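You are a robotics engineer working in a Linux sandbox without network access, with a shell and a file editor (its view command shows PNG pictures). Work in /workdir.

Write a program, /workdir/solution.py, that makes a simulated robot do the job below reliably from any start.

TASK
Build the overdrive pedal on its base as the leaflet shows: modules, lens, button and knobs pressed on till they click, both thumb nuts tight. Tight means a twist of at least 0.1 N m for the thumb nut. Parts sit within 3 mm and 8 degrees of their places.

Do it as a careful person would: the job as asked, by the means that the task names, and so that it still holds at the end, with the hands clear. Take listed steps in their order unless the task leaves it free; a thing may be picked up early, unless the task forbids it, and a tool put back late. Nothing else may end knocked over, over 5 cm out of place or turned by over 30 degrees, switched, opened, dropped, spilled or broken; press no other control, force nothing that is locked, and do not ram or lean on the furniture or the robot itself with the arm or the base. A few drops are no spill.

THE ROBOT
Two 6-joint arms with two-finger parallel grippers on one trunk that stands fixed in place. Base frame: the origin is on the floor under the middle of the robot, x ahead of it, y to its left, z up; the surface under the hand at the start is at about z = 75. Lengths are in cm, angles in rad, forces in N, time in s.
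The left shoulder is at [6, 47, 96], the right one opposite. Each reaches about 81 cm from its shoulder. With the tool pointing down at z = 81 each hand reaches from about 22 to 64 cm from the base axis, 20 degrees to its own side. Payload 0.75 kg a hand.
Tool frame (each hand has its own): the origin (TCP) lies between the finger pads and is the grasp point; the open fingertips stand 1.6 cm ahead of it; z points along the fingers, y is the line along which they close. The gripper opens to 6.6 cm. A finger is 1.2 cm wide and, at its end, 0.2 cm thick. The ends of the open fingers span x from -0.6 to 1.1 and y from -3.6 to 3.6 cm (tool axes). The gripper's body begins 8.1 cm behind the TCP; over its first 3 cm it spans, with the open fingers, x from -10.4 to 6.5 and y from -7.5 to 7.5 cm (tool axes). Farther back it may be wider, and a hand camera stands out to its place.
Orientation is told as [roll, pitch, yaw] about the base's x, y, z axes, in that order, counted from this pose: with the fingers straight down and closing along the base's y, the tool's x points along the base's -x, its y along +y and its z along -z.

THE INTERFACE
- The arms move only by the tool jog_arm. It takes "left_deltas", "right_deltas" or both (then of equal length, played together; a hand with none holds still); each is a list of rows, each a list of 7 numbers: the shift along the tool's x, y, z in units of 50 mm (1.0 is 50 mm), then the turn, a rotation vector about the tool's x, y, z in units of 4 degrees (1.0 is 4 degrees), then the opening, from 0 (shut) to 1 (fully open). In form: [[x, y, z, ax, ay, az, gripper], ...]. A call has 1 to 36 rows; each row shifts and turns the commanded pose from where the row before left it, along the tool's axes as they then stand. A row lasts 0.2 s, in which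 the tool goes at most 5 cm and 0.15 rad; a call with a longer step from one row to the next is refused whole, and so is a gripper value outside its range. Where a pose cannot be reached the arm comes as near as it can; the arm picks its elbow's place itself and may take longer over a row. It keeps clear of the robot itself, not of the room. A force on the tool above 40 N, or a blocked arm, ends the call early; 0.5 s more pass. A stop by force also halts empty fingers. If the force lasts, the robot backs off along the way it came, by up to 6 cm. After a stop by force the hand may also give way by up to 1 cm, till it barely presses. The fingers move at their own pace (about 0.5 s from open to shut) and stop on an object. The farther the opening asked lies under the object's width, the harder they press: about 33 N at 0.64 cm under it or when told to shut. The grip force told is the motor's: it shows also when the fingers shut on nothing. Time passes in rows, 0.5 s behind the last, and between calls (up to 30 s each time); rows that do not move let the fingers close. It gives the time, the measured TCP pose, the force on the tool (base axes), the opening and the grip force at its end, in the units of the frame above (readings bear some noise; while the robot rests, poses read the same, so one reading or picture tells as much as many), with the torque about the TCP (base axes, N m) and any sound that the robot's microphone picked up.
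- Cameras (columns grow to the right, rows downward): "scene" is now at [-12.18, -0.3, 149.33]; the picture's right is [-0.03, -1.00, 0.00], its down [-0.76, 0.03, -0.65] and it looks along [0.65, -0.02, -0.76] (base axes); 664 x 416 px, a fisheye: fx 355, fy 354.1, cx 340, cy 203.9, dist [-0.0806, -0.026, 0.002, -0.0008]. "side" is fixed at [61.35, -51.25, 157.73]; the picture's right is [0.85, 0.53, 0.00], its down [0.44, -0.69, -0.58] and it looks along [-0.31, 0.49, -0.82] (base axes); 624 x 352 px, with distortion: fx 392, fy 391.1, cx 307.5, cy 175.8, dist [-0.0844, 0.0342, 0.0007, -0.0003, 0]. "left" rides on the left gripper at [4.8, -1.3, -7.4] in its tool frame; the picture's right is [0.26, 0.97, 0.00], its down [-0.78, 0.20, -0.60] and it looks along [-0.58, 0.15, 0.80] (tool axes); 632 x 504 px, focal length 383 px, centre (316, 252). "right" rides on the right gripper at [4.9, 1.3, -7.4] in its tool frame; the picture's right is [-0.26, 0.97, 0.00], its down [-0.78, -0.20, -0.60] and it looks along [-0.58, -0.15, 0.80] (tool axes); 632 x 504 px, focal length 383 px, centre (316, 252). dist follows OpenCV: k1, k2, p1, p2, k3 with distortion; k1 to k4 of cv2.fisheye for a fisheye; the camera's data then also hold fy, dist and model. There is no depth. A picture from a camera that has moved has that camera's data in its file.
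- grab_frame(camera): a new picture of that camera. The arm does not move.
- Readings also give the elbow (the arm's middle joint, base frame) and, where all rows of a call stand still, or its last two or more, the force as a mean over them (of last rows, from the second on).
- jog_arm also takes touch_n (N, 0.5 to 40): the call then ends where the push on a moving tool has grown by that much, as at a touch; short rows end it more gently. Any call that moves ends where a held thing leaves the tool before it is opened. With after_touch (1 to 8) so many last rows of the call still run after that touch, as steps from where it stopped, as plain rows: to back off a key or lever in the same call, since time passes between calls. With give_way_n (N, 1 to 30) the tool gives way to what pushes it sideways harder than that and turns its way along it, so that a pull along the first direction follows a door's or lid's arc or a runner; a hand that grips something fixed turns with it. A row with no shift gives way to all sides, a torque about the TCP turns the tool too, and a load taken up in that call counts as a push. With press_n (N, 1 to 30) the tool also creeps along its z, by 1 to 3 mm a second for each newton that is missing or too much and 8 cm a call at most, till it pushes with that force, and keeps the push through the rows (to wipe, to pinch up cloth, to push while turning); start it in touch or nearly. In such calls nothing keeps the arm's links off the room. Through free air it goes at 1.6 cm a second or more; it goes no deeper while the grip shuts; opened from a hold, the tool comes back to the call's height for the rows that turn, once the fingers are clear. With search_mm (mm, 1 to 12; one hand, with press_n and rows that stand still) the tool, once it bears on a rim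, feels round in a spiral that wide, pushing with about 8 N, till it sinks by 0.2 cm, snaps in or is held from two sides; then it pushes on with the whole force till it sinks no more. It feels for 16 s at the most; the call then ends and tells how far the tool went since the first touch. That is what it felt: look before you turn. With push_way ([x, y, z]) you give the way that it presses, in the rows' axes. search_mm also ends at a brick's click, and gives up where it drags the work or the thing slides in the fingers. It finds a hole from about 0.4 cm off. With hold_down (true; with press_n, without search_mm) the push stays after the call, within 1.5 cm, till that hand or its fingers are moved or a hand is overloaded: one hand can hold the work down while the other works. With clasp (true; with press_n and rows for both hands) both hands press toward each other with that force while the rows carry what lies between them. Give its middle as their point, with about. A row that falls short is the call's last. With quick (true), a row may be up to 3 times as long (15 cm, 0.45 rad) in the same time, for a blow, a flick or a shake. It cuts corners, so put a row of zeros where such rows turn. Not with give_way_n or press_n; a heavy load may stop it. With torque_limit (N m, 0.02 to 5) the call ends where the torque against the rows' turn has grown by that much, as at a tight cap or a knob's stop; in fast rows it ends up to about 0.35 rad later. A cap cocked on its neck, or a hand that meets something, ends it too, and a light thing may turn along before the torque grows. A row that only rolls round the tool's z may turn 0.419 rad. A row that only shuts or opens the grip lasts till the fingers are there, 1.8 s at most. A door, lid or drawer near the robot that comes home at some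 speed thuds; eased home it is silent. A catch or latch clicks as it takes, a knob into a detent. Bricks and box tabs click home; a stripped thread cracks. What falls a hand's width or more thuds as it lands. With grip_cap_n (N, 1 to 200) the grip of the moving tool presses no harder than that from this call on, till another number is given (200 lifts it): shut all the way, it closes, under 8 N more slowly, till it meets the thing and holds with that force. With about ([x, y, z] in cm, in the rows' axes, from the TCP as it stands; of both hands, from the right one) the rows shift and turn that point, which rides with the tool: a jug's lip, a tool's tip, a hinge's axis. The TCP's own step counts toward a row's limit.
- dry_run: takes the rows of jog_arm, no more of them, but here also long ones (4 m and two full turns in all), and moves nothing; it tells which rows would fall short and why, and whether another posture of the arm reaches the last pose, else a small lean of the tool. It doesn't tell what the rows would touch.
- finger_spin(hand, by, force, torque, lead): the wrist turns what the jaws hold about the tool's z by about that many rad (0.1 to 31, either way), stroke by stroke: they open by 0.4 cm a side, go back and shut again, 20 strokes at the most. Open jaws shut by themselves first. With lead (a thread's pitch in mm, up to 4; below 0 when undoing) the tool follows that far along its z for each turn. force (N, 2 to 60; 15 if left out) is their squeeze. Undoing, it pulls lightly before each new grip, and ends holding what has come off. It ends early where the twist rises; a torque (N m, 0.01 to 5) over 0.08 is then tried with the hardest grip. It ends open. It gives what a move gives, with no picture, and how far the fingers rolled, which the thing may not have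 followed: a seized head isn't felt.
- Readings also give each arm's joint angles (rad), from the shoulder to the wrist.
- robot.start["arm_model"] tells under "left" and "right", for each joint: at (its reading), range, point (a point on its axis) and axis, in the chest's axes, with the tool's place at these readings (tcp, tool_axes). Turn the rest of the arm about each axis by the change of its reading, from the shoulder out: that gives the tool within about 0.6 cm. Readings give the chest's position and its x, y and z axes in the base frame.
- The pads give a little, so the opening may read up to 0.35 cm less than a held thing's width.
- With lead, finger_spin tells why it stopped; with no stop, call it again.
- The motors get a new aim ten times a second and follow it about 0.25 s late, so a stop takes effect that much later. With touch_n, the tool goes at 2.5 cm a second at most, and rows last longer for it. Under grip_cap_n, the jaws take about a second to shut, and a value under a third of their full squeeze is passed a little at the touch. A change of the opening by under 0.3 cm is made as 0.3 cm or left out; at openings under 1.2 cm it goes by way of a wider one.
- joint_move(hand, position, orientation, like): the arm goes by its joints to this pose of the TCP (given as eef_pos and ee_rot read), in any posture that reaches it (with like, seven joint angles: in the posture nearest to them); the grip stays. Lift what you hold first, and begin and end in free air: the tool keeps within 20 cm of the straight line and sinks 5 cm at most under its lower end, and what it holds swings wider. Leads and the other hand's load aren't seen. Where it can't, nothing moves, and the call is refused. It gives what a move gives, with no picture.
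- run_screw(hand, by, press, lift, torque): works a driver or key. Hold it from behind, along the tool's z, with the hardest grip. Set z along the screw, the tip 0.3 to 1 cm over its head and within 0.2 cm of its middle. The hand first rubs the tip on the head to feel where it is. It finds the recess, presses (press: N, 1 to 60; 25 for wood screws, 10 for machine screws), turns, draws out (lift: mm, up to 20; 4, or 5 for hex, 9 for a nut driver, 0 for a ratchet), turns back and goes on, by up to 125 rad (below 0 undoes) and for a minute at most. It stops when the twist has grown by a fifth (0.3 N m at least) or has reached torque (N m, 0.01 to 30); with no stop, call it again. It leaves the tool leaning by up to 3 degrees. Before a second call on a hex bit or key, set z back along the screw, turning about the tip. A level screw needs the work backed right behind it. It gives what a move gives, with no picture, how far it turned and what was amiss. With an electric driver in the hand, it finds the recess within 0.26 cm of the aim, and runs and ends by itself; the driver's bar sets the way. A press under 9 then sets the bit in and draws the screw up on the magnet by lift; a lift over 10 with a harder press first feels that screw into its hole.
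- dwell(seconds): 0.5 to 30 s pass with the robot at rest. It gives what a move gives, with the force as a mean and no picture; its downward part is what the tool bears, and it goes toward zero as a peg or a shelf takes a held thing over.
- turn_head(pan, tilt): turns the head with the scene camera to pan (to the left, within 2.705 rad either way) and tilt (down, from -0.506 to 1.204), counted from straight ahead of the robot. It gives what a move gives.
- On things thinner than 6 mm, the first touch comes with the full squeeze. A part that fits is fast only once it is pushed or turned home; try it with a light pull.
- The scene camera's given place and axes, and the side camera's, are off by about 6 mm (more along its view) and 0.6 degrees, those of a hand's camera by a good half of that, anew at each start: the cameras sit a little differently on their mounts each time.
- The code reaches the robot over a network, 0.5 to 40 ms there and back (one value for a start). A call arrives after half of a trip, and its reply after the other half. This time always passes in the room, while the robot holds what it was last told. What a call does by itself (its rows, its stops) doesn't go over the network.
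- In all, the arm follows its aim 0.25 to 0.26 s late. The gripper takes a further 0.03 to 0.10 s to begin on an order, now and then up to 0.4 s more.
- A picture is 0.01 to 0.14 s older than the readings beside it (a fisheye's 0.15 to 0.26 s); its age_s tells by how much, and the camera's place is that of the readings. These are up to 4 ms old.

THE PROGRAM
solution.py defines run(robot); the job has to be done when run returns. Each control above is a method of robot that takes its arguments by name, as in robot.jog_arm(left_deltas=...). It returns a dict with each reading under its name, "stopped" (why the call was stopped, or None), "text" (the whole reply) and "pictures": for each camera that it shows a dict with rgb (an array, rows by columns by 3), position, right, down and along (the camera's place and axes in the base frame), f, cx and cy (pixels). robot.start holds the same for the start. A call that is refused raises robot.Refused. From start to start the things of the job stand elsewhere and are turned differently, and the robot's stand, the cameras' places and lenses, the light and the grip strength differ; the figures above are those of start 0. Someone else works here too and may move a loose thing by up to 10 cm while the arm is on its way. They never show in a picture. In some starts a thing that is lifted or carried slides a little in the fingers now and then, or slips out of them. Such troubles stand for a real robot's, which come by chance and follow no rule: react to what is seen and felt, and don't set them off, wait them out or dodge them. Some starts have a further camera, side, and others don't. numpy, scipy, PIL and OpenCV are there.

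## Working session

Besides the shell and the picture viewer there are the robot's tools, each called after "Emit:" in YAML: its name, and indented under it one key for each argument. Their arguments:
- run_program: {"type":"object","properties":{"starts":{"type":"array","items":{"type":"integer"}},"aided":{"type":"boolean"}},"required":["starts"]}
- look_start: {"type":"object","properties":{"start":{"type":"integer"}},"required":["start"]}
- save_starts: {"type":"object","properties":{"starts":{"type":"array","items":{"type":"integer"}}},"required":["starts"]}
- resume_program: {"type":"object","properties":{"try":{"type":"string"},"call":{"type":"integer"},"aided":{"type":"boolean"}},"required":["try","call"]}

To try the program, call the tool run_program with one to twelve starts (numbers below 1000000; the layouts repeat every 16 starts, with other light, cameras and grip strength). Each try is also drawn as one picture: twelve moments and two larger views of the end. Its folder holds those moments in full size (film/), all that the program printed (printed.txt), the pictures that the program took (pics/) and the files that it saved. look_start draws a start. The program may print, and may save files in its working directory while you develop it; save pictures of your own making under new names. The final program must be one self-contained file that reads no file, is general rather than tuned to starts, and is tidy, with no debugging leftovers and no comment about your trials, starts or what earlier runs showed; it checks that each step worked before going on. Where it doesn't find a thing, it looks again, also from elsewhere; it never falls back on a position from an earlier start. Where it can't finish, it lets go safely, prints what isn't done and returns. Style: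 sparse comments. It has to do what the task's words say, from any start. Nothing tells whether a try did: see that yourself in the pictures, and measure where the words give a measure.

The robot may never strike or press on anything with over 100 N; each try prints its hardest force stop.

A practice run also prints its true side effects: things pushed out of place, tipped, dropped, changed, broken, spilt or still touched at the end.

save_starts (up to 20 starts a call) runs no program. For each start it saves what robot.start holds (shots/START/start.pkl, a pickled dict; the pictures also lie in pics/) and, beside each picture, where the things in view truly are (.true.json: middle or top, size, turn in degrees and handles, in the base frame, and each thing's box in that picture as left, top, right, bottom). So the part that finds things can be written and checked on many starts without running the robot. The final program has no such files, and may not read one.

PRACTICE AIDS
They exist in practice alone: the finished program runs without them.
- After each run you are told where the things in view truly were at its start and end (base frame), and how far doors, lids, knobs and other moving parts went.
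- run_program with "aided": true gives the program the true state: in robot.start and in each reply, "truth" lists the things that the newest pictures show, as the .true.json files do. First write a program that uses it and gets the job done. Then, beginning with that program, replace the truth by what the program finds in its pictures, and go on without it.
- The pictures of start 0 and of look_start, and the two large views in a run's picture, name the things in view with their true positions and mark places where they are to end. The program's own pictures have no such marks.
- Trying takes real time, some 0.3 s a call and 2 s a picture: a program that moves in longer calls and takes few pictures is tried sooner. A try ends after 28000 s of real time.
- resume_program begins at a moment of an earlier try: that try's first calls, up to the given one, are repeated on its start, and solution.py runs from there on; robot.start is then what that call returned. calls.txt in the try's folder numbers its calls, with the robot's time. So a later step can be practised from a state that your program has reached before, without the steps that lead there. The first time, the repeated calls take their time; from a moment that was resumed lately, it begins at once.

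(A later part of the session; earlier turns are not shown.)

```bash
cd /workdir && cat dev/devhead.py dev/src/a_geom.py dev/src/b_parts.py
```

```text
# ==== DEV
import pickle, time, traceback, os
np.set_printoptions(precision=2, suppress=True, linewidth=200)
LOGF = None
SHOTS = []
MOVES = []
T0 = time.time()
def log(*a):
    global LOGF
    if LOGF is None: LOGF = open('log.txt', 'w')
    print(f'[{time.time()-T0:.0f} c{Rec.n} p{len(SHOTS)}]', *[round(float(x), 2) if isinstance(x, (float, np.floating)) else x for x in a], file=LOGF, flush=True)
class Rec:
    n = 0; truth = None
    def __init__(s, r): s.r = r; s.start = r.start; s.Refused = r.Refused; Rec.truth = r.start.get('truth')
    def __getattr__(s, k):
        if k.startswith('__') or k == 'r': raise AttributeError(k)
        def f(**kw):
            o = getattr(s.r, k)(**kw); Rec.n += 1
            if o.get('truth'): Rec.truth = o['truth']
            extra = [l for l in o['text'].split('\n') if not l.startswith(('clock', 'left_', 'right_', 'chest', 'head pan', 'truth', 'stops so far')) and 'joints allow' not in l]
            if k != 'grab_frame' and (o.get('stopped') or any(l.strip() for l in extra)): log('  <', k, {a: b for a, b in kw.items() if 'deltas' not in a}, o.get('stopped'), ' / '.join(extra)[:400])
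            return o
        return f
_look = Bench.look
def look(self, arm, picture=None):
    v = _look(self, arm, picture)
    cv2.imwrite(f'im{len(SHOTS):04d}.png', v.rgb[..., ::-1])
    SHOTS.append(dict(arm=arm.name, q=arm.q, slack=arm.slack, width=arm.width, pose=v.pose, view=v, truth=Rec.truth, call=Rec.n, balance=v.balance, mount=arm.mount,
        other=(self.other(arm).tool(), self.other(arm).width), things=[(t.kind, t.pose) for t in self.things], held=[(a.name, a.held.kind, a.hold) for a in self.arms if a.held]))
    for s in SHOTS[:-4]:
        if 'view' in s: s['final'] = s.pop('view').pose
    return v
Bench.look = look
def dump():
    pickle.dump(MOVES, open('moves.pkl', 'wb'))
    pickle.dump([{**{k: v for k, v in s.items() if k != 'view'}, **({'final': s['view'].pose} if 'view' in s else {})} for s in SHOTS], open('shots.pkl', 'wb'))
def describe(m):
    out=[]
    for P in (m.source, m.target):
        T=P@inv(m.hold);out.append(f'({T[0,3]:.1f},{T[1,3]:.1f}) yaw {np.arctan2(-T[1,0],-T[0,0])/DEG:.0f} pitch {-np.arcsin(T[2,0])/DEG:.0f} st {m.arm.stretch(T):.1f}')
    return ' -> '.join(out)+f' w {m.width} open {m.opening:.1f} hold {m.hold[:3,3].round(2)}'
VERBOSE=False
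import sys, types, io
def _named():
    d={('s',k):v for k,v in SHAPES.items()};d.update({('k',k):v for k,v in KINDS.items()});d.update({('o',k):v.oriented for k,v in KINDS.items()});d.update({('p',i):v for i,v in enumerate(STEPS)});d.update({('g',k):globals()[k] for k in('BASE','RAILS','PEG','PLATE','NEST','TRUNK')});return d
class _P(pickle.Pickler):
    def persistent_id(s,o):
        if isinstance(o,Rec): return ('r',0)
        if isinstance(o,(View,Fit,Stop)): return ('n',getattr(o,'seated',None))
        if isinstance(o,type) and o.__name__ in globals() and globals()[o.__name__] is o: return ('c',o.__name__)
        if isinstance(o,(Shape,Kind,Step)):
            for k,v in _named().items():
                if v is o: return k
def checkpoint(b,name,**extra):
    _P(open(f'ck_{name}.pkl','wb')).dump((Rec.n,b,extra));log('CHECKPOINT',name,'call',Rec.n);dump()
def restore(path,robot):
    rec=Rec(robot)
    class U(pickle.Unpickler):
        def persistent_load(s,k): return rec if k[0]=='r' else types.SimpleNamespace(seated=k[1]) if k[0]=='n' else globals()[k[1]] if k[0]=='c' else _named()[tuple(k)]
    Rec.n,b,extra=U(open(path,'rb')).load();b.__class__=globals().get('Builder',Worker)
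    for t in b.things:
        if 'sort' not in t.__dict__:
            t.sort=KINDS.get(t.kind);t.step=None
            if t.fitted: t.step=min((s for s in STEPS if s.kind==t.kind),key=lambda s:norm(b.place_of(s)[:3,3]-t.pose[:3,3]));t.pose=b.place_of(t.step)
    if 'failed' not in b.__dict__: b.failed=[];b.trying=None;b.things.append(Thing('trunk',shift(*b.arms[0].shoulder*(1,0,1)),TRUNK))
    for a in b.arms:
        if 'gain' not in a.__dict__: a.gain=0.5;a.clicked=False;a.clasp=a.width
    return b,extra
def truth(*names):
    return [(t['name'][-12:],t['centre'],t.get('yaw'),t.get('tilt'),t.get('foot_top_z')) for t in Rec.truth or [] if any(n in t['name'] for n in names)]
def guarded(f):
    def run(robot):
        global T0; T0 = time.time()
        try: f(robot)
        except Exception: log(traceback.format_exc()); print(traceback.format_exc()[-400:])
        dump(); import resource; print(round(time.time() - T0), 's; cpu', round(time.process_time()), 'MB', resource.getrusage(0).ru_maxrss // 1000)
    return run
NAMES = dict(battery='battery', board='board', cover='cover', nut='nut', lens='lens', button='button', knob='knob')
def where(thing):
    n = 'module' if 'module' in thing.kind else thing.kind
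    c = [t for t in Rec.truth or [] if n in t['name'] and 'centre' in t]
    if not c: return None
    t = min(c, key=lambda t: norm(np.array(t['centre']) - thing.centre))
    return ('T', t['centre'], t.get('yaw'), t.get('tilt'))
"""Builds the overdrive pedal. Lengths are in cm, angles in rad; poses are 4x4 matrices in the robot's base frame."""
import itertools

import cv2
import numpy as np
from scipy.spatial import ConvexHull

DEG = np.pi / 180
X, Y, Z = np.eye(3)
inv = np.linalg.inv
norm = np.linalg.norm
PAINTS = ["metal", "black", "white", "cream", "chrome", "wood", "brass", "yellow", "orange", "red", "green", "blue", "navy"]


# ---------------------------------------------------------------- geometry

def unit(v):
    return v / (norm(v, axis=-1, keepdims=True) + 1e-12)


def wrap(angle, period=2 * np.pi):
    return (angle + period / 2) % period - period / 2


def shift(*p):
    T = np.eye(4)
    T[:3, 3] = p
    return T


def turn(v):
    T = np.eye(4)
    T[:3, :3] = cv2.Rodrigues(np.asarray(v, float))[0]
    return T


def twist(x):
    T = turn(x[3:])
    T[:3, 3] = x[:3]
    return T


def untwist(T):
    v = np.array([T[2, 1] - T[1, 2], T[0, 2] - T[2, 0], T[1, 0] - T[0, 1]]) / 2
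    sin, cos = norm(v), (T[0, 0] + T[1, 1] + T[2, 2] - 1) / 2
    if sin < 1e-4 and cos < 0:
        return np.r_[T[:3, 3], cv2.Rodrigues(T[:3, :3].copy())[0].ravel()]
    return np.r_[T[:3, 3], v * (np.arctan2(sin, cos) / sin if sin > 1e-9 else 1)]


def nudge(T, x):
    """Shifts a pose and turns it about its own origin, both along the outer axes."""
    out = turn(x[3:]) @ T
    out[:3, 3] = T[:3, 3] + x[:3]
    return out


def gap(A, B):
    """The nudge that takes A to B."""
    return np.r_[B[:3, 3] - A[:3, 3], untwist(B @ inv(A))[3:]]


def apply(T, points):
    return points @ T[:3, :3].T + T[:3, 3]


def axes_pose(position, axes):
    u, _, v = np.linalg.svd(np.array(axes, float).T)
    T = shift(*position)
    T[:3, :3] = u @ v
    return T


def lean(T):
    return np.arccos(np.clip(T[2, 2], -1, 1))


def heading(T):
    return np.arctan2(T[1, 0], T[0, 0])


def slope(function, x, step=1e-5):
    y = function(x)
    return y, np.stack([(function(x + step * e) - y) / step for e in np.eye(len(x))], -1)


class Shape:
    """A union of convex solids, with points along the edges that a camera can see."""

    def __init__(self, paint, step=0.12):
        self.step, self.paint = step, PAINTS.index(paint)
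        self.corners, self.faces, self.paints, self.tubes, self.rows = [], [], [], [], []
        self.packed = None

    def painted(self, paint):
        self.paint = PAINTS.index(paint)
        return self

    def _solid(self, corners):
        hull = ConvexHull(corners)
        _, first = np.unique(hull.equations.round(4) + 0.0, axis=0, return_index=True)
        self.corners.append(corners)
        self.faces.append(hull.equations[first])
        self.paints.append(self.paint)
        return hull

    def _edge(self, points, along, n1, n2, bevel, weight):
        row = np.zeros((len(points), 15))
        row[:, :3], row[:, 3:6], row[:, 6:9], row[:, 9:12] = points, along, n1, n2
        row[:, 12:] = bevel, weight, self.paint
        self.rows.append(row)

    def _spaced(self, length):
        n = int(length / self.step + 0.637)
        return (np.arange(n)[:, None] + 0.5) / max(n, 1)

    def block(self, corners, bevel=0.0, weight=1.0):
        corners = np.array(corners, float)
        hull = self._solid(corners)
        for i, near in enumerate(hull.neighbors):
            for j in near[near > i]:
                n1, n2 = hull.equations[i, :3], hull.equations[j, :3]
                if n1 @ n2 < 0.995:
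                    a, b = corners[np.intersect1d(hull.simplices[i], hull.simplices[j])]
                    self._edge(a + self._spaced(norm(b - a)) * (b - a), unit(b - a), n1, n2, bevel, weight)
        return self

    def box(self, xs, ys, zs, bevel=0.0, weight=1.0):
        return self.block(list(itertools.product(xs, ys, zs)), bevel, weight)

    def _circle(self, radius):
        a = np.arange(max(12, int(2 * np.pi * radius / min(self.step, 0.15) / 4 + 0.637) * 4))
        a = (a + 0.5) * 2 * np.pi / len(a)
        return np.c_[np.cos(a), np.sin(a), 0 * a], np.c_[-np.sin(a), np.cos(a), 0 * a]

    def lathe(self, x, y, profile, bevel=0.0, weight=1.0):
        """A convex solid of revolution; the profile lists (radius, z) from the bottom up."""
        a = np.arange(12) * np.pi / 6
        self._solid(np.array([[x + r * np.cos(b), y + r * np.sin(b), z] for r, z in profile for b in a]))
        normals = [(0, -1)] + [unit(np.array([z1 - z0, r0 - r1]))
                               for (r0, z0), (r1, z1) in zip(profile, profile[1:])] + [(0, 1)]
        for (r, z), below, above in zip(profile, normals, normals[1:]):
            out, along = self._circle(r)
            self._edge(out * r + (x, y, z), along, out * below[0] + Z * below[1], out * above[0] + Z * above[1],
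                       bevel, weight)
        for (r0, z0), (r1, z1) in zip(profile, profile[1:]):
            self.tubes.append((x, y, r0, z0, r1, z1, weight, self.paint))
        return self

    def hole(self, x, y, z, radius, up=1):
        out, along = self._circle(radius)
        self._edge(out * radius + (x, y, z), along, Z * up, Z * up, 0, 1)
        return self

    def print(self, z, outline, weight=1.0):
        points = np.array([(x, y, z) for x, y in outline])
            self._edge(a + self._spaced(norm(b - a)) * (b - a), unit(b - a), Z, Z, 0, weight)
        return self

    def pack(self):
        if self.packed is None:
            self.packed = np.vstack(self.rows)
            self.points = np.vstack([self.packed[:, :3]] + [
                [(x, y, z0)] + self._spaced(z1 - z0) * (0, 0, z1 - z0) + r * min(r0, r1)
                for x, y, r0, z0, r1, z1, _, _ in self.tubes for r in (X, Y, -X, -Y)])
            self.low = np.array([c.min(0) for c in self.corners])
            self.high = np.array([c.max(0) for c in self.corners])
            self.middle = (self.low.min(0) + self.high.max(0)) / 2
            self.radius = max(norm(c - self.middle, axis=1).max() for c in self.corners)
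        return self

    def outline(self, eye):
        """Edge points, their directions, outward directions (zero for creases), weights and paints, as seen from eye."""
        E = self.pack().packed
        P, along, n1, n2, bevel = E[:, :3], E[:, 3:6], E[:, 6:9], E[:, 9:12], E[:, 12:13]
        ray = unit(eye - P)
        f1, f2 = (n1 * ray).sum(1), (n2 * ray).sum(1)
        rim = (f1 > 0.01) != (f2 > 0.01)
        middle = unit(n1 + n2)
        across = unit(np.cross(along, ray))
        across *= np.sign((across * middle).sum(1))[:, None]
        out = np.where(rim[:, None], across, middle)
        P = P + bevel * (out - (n1 + n2) / (1 + (n1 * n2).sum(1))[:, None])
        sharp = np.where((n1 * n2).sum(1) > 0.999, 1, np.where(bevel[:, 0] > 0.015, 0.15, 0.4))
        weight = E[:, 13] * (np.maximum(f1, f2) > 0.01) * np.where(rim, 1, sharp)
        parts = [(P, along, out * rim[:, None], weight, E[:, 14])]
        for x, y, r0, z0, r1, z1, w, paint in self.tubes:
            t = self._spaced(z1 - z0)
            away = eye - (x, y, z0)
            cos = (r0 + (r1 - r0) / (z1 - z0) * away[2]) / (np.hypot(*away[:2]) + 1e-9)
            for side in (-1, 1):
                a = np.arctan2(away[1], away[0]) + side * np.arccos(np.clip(cos, -1, 1))
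                radial = np.array([np.cos(a), np.sin(a), 0])
                line = radial * (r1 - r0) + Z * (z1 - z0)
                parts.append((radial * r0 + (x, y, z0) + t * line, 0 * t + unit(line), 0 * t + radial,
                              0 * t[:, 0] + w * (abs(cos) < 0.97), 0 * t[:, 0] + paint))
        return [np.concatenate(p) for p in zip(*parts)]

    def hides(self, eye, points, grow=0.0, spare=0.1):
        """Which points lie behind this shape, as seen from eye."""
        self.pack()
        hidden = np.zeros(len(points), bool)
        length = norm(points - eye, axis=1)
        ray = (points - eye) / length[:, None]
        for faces, low, high in zip(self.faces, self.low, self.high):
            centre = (low + high) / 2 - eye
            near = np.flatnonzero(centre @ centre - (ray @ centre) ** 2 < (norm(high - low) / 2 + grow) ** 2)
            if len(near):
                rate = ray[near] @ faces[:, :3].T + 1e-12
                t = (grow - faces[:, 3] - faces[:, :3] @ eye) / rate
                enter = np.where(rate < 0, t, 0).max(1)
                leave = np.where(rate > 0, t, np.inf).min(1)
                hidden[near] |= np.maximum(enter, 0) + 0.02 < np.minimum(leave, length[near] - spare)
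        return hidden

    def distance(self, points, limit=2.0):
        """A lower bound of the least distance from the points to this shape; below zero inside."""
        self.pack()
        points = points[((points > self.low.min(0) - limit) & (points < self.high.max(0) + limit)).all(1)]
        for faces, low, high in zip(self.faces, self.low, self.high):
            if not len(points):
                break
            outside = norm(np.maximum(np.maximum(low - points, points - high), 0), axis=1)
            near = outside < max(limit, 1e-6)
            if near.any():
                d = (points[near] @ faces[:, :3].T + faces[:, 3]).max(1)
                limit = min(limit, np.where(d > 0, np.maximum(d, outside[near]), d).min())
        return limit


# ---------------------------------------------------------------- the kit, as the leaflet shows it
# The pedal's frame: origin on the middle of the base plate's top, x toward the foot switch.

MAT = -0.5
TABLE = MAT - 0.9
POSTS, POST_TOP = (-9.5, 9.5), 5.2
POTS = (-6.4, -3.0, 0.4)
SOCKETS = {"red": -4.7, "yellow": -1.3, "blue": 3.2}
SWITCH, LAMP = 6.4, 3.4
BOARD_Z, COVER_TOP = 1.9, 3.96
TIP, PAD = 1.62, 0.36        # the fingertip's end and the finger's middle line, in the tool's frame


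def both(a, b):
    return [(a, b), (-b, -a)]


def with_nest(s):
    s.painted("wood")
    for end, arm in zip(both(11.06, 11.855), both(8.5, 11.06)):
        s.box(end, (-3.755, 3.755), (MAT, -0.115), 0.03)
        for ys in both(2.96, 3.755):
            s.box(arm, ys, (MAT, -0.115), 0.03)
    return s


def plate_shape():
    s = Shape("metal", 0.25).box((-10.99, 10.99), (-2.88, 2.88), (MAT - 0.03, -0.02), 0.1, 0.4)
    for x in POSTS:
        s.lathe(x, 0, [(0.25, 0), (0.25, POST_TOP - 0.14), (0.15, POST_TOP)], weight=1.5)
    s.painted("blue").box((5.4, 7.4), (-1, 1), (0, 0.01), weight=1.5).painted("black")
    for end, arm in zip(both(2.5, 2.8), both(1.21, 2.5)):
        s.box(end, (-1.68, 1.68), (0, 0.54), 0.06)
        for ys in both(1.38, 1.68):
            s.box(arm, ys, (0, 0.54), 0.06)
    return s


def board_shape():
    s = Shape("green", 0.2).box((-10.3, 10.3), (-2.29, 2.29), (0, 0.16), 0.02)
    for x in POSTS:
        s.hole(x, 0, 0.16, 0.3).hole(x, 0, 0, 0.3, -1)
    s.painted("metal")
    for x in POTS:
        s.lathe(x, 0, [(0.8, 0.16), (0.8, 0.96)], 0.04, 0.6).lathe(x, 0, [(0.3, 0.96), (0.3, 3.27), (0.2, 3.37)])
    s.lathe(SWITCH, 0, [(0.58, 1.56), (0.58, 2.86), (0.47, 2.98)]).lathe(SWITCH, 0, [(0.45, 2.98), (0.45, 3.68), (0.35, 3.78)])
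    s.painted("blue").box((SWITCH - 0.9, SWITCH + 0.9), (-0.9, 0.9), (0.16, 1.56), 0.04)
    for paint, x in SOCKETS.items():
        s.painted(paint)
        for xs, ys in zip(both(0.64, 0.84), both(1.05, 1.245)):
            s.box(np.add(xs, x), (-1.245, 1.245), (0.16, 0.46), 0.02).box((x - 0.64, x + 0.64), ys, (0.16, 0.46), 0.02)
    return s


def cover_shape():
    s = Shape("orange", 0.2).box((-11, 11), (-2.9, 2.9), (0, COVER_TOP), 0.005)
    for x, r in [(x, 0.325) for x in POSTS] + [(x, 0.405) for x in POTS] + [(SWITCH, 0.68)]:
        s.hole(x, 0, COVER_TOP, r)
    return s.painted("white").lathe(LAMP, 0, [(0.25, COVER_TOP), (0.25, 4.47), (0.15, 4.57)], weight=2)


def spacer_shape(paint, h):
    return Shape(paint).lathe(0, 0, [(0.605, -h / 2), (0.605, h / 2)], 0.03).hole(0, 0, h / 2, 0.28).hole(0, 0, -h / 2, 0.28, -1)


def battery_shape():
    s = Shape("navy").box((-2.4, 2.1), (-1.3, 1.3), (-0.85, 0.85), 0.12).painted("metal")
    s.print(0.85, [(-0.14, 0.58), (0.12, 0.58), (0.4, -0.28), (0.69, 0.58), (0.95, 0.58), (0.53, -0.6), (0.27, -0.6), (-0.14, 0.58)], 2)
    s.print(0.85, [(-1.45, -0.42), (-1.07, -0.62), (-0.75, -0.45), (-0.63, 0), (-0.73, 0.45), (-1.08, 0.61), (-1.42, 0.48),
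                   (-1.52, 0.2), (-1.42, -0.1)], 2)
    return s.box((2.1, 2.4), (0.3, 0.95), (-0.32, 0.32), 0.2, 0.3).box((2.1, 2.4), (-0.95, -0.3), (-0.32, 0.32), 0.2, 0.3)


def finger_shape(side):
    """The tapering end of a finger; its origin is on the tool's z, moved out by half the opening."""
    s = Shape("black", 0.15).block([(x, side * y, z) for xs, ys, z in
                                    [((-0.14, 0.86), (0, 0.16), 1.62), ((-1.38, 1.6), (0.324, 1.727), -2.03)]
                                    for x in xs for y in ys])
    s.rows = [row for row in s.rows if len(row) and row[:, 2].max() > -1.9]
    return s


def palm_shape(side):
    cube = np.array(list(itertools.product((-1, 1), repeat=3)))
    s = Shape("black", 0.7).box((-3.4, 2.8), (-7.5, 7.5), (-10.7, -8.1)).box((-3.6, 3.2), (-3.2, 3.2), (-21, -10.7))
    s.block(apply(shift(-8.75, 0, -11.5) @ turn(Y * 25 * DEG), cube * (2.2, 2.3, 1.3)))
    s.box((-7, -3.4), (-2, 2), (-14, -11))
    return s.block(apply(shift(5.3, -1.3 * side, -8.05) @ turn(-Y * 36 * DEG), cube * (1.0, 1.15, 0.95)))


PLATE, NEST, BASE = plate_shape(), with_nest(Shape("wood", 0.25)), with_nest(plate_shape())
RAILS = Shape("wood").box((-7.4, -6.6), (-2.8, 2.8), (-1, 0), 0.03).box((6.6, 7.4), (-2.8, 2.8), (-1, 0), 0.03)
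FINGERS = {side: finger_shape(side) for side in (1, -1)}
KNUCKLES = {side: Shape("black", 0.5).block([(x, side * y, z) for xs, ys, z in [
    ((-1.38, 1.6), (0.32, 1.73), -2.03), ((-2.3, 2.86), (0.55, 3.0), -4.53), ((-2.9, 3.1), (0.62, 3.0), -5.93),
    ((-3.2, 2.1), (0.8, 3.0), -8.1)] for x in xs for y in ys]) for side in (1, -1)}
PALMS = {side: palm_shape(side) for side in (1, -1)}
TRUNK = Shape("black", 500).box((-40, 12), (-60, 60), (-40, -12.6))     # from between the shoulders
PEG = Shape("wood").lathe(0, 0, [(0.25, -0.3), (0.25, 0.3)], 0.03)
SHAPES = {
    "board": board_shape(),
    "cover": cover_shape(),
    "battery": battery_shape(),
    "long spacer": spacer_shape("black", 1.9),
    "short spacer": spacer_shape("white", 1.58),
    "nut": Shape("brass").lathe(0, 0, [(0.62, -0.65), (0.62, -0.25)], weight=0.5)
    .lathe(0, 0, [(0.845, -0.25), (0.845, 0.65)], 0.03).hole(0, 0, 0.65, 0.28).hole(0, 0, -0.65, 0.28, -1),
    "lens": Shape("green").lathe(0, 0, [(0.6, -0.54), (0.6, 0.26), (0.4, 0.53)]).hole(0, 0, -0.54, 0.24, -1),
    "button": Shape("chrome").lathe(0, 0, [(1.15, -0.6), (1.15, 0.45), (1.02, 0.6)]).hole(0, 0, -0.6, 0.45, -1),
    "knob": Shape("cream").lathe(0, 0, [(1.11, -0.9), (1.11, -0.66)], 0.05)
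    .lathe(0, 0, [(0.845, -0.66), (0.845, 0.75), (0.735, 0.88)]).hole(0, 0, -0.9, 0.3, -1),
    **{paint + " module": Shape(paint).box((-0.6, 0.6), (-1, 1), (-0.7, 0.7), 0.08) for paint in SOCKETS},
}


class Kind:
    """A sort of part: the turns that leave it the same, the ways it can lie, and where the fingers may take it."""

    def __init__(self, name, count, grips, rim=0.22, spins=1, flips=False):
        self.name, self.count, self.shape, self.round = name, count, SHAPES[name].pack(), spins > 2
        self.grips, self.rim, self.flips = grips, rim, flips
        self.paint, self.size = PAINTS[self.shape.paints[0]], self.shape.high.max(0) - self.shape.low.min(0)
        self.big, self.foot = self.size[0] > 10, self.shape.low[:, 2].min()
        self.same = [turn(Z * 2 * np.pi * i / spins) @ turn(X * np.pi * flip) for flip in range(1 + flips) for i in range(spins)]
        self.rests, corners = [], np.vstack(self.shape.corners)
        for R in [np.eye(4)] + [turn(v * np.pi / 2) for v in (Y, X, 2 * X, -X, -Y) if not self.big]:
            R = max((turn(np.cross(Z, R[:3, 2]) * a * DEG) @ R for a in range(-12, 13, 2)), key=lambda R: apply(R, corners)[:, 2].min())
            if all(norm(R[2, :3] - (other @ S)[2, :3]) > 0.1 for other, _ in self.rests for S in self.same):
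                period = 2 * np.pi / sum((R @ S @ inv(R))[2, 2] > 0.99 for S in self.same)
                self.rests.append((shift(0, 0, -apply(R, corners)[:, 2].min()) @ R, period))
        self.oriented = Kind(name, count, grips, rim, spins) if flips else self


def grips(width, z=0.0, x=0.0, ways=1, frame=np.eye(4), cost=0.0):
    """Frames whose origin the fingers aim at and whose y they close along, with the part's width there."""
    return [(shift(x, 0, z) @ frame @ turn(Z * 2 * np.pi * i / ways), width, cost) for i in range(ways)]


ACROSS, ON_END = turn(Z * np.pi / 2), turn(X * np.pi / 2)
KINDS = {kind.name: kind for kind in [
    Kind("cover", 1, sum((grips(5.8, 2.6, x, 2, cost=abs(x) / 2) for x in (0, -2, 2)), [])),
    Kind("board", 1, grips(0.6, 2.0, POTS[2], 24), rim=1.15),
    Kind("battery", 1, grips(2.6, 0.2, -0.15, 2) + grips(1.7, 0, -0.15, 2, ON_END, 2), rim=0.5),
    Kind("knob", 3, grips(1.68, 0.1), rim=0.4, spins=24),
    Kind("button", 1, grips(2.3), spins=24),
    Kind("nut", 2, grips(1.67, 0.2), rim=0.3, spins=24),
    Kind("lens", 1, grips(1.2), spins=24),
    *(Kind(paint + " module", 1, grips(2.0) + grips(1.2, frame=ACROSS, cost=1) + grips(1.4, frame=ON_END, cost=1), 0.5, 2, True)
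      for paint in SOCKETS),
    Kind("long spacer", 2, grips(1.2), spins=24, flips=True),
    Kind("short spacer", 2, grips(1.2), spins=24, flips=True)]}
for shape in (PLATE, NEST, BASE, RAILS, PEG, *FINGERS.values(), *KNUCKLES.values(), *PALMS.values()):
    shape.pack()
```

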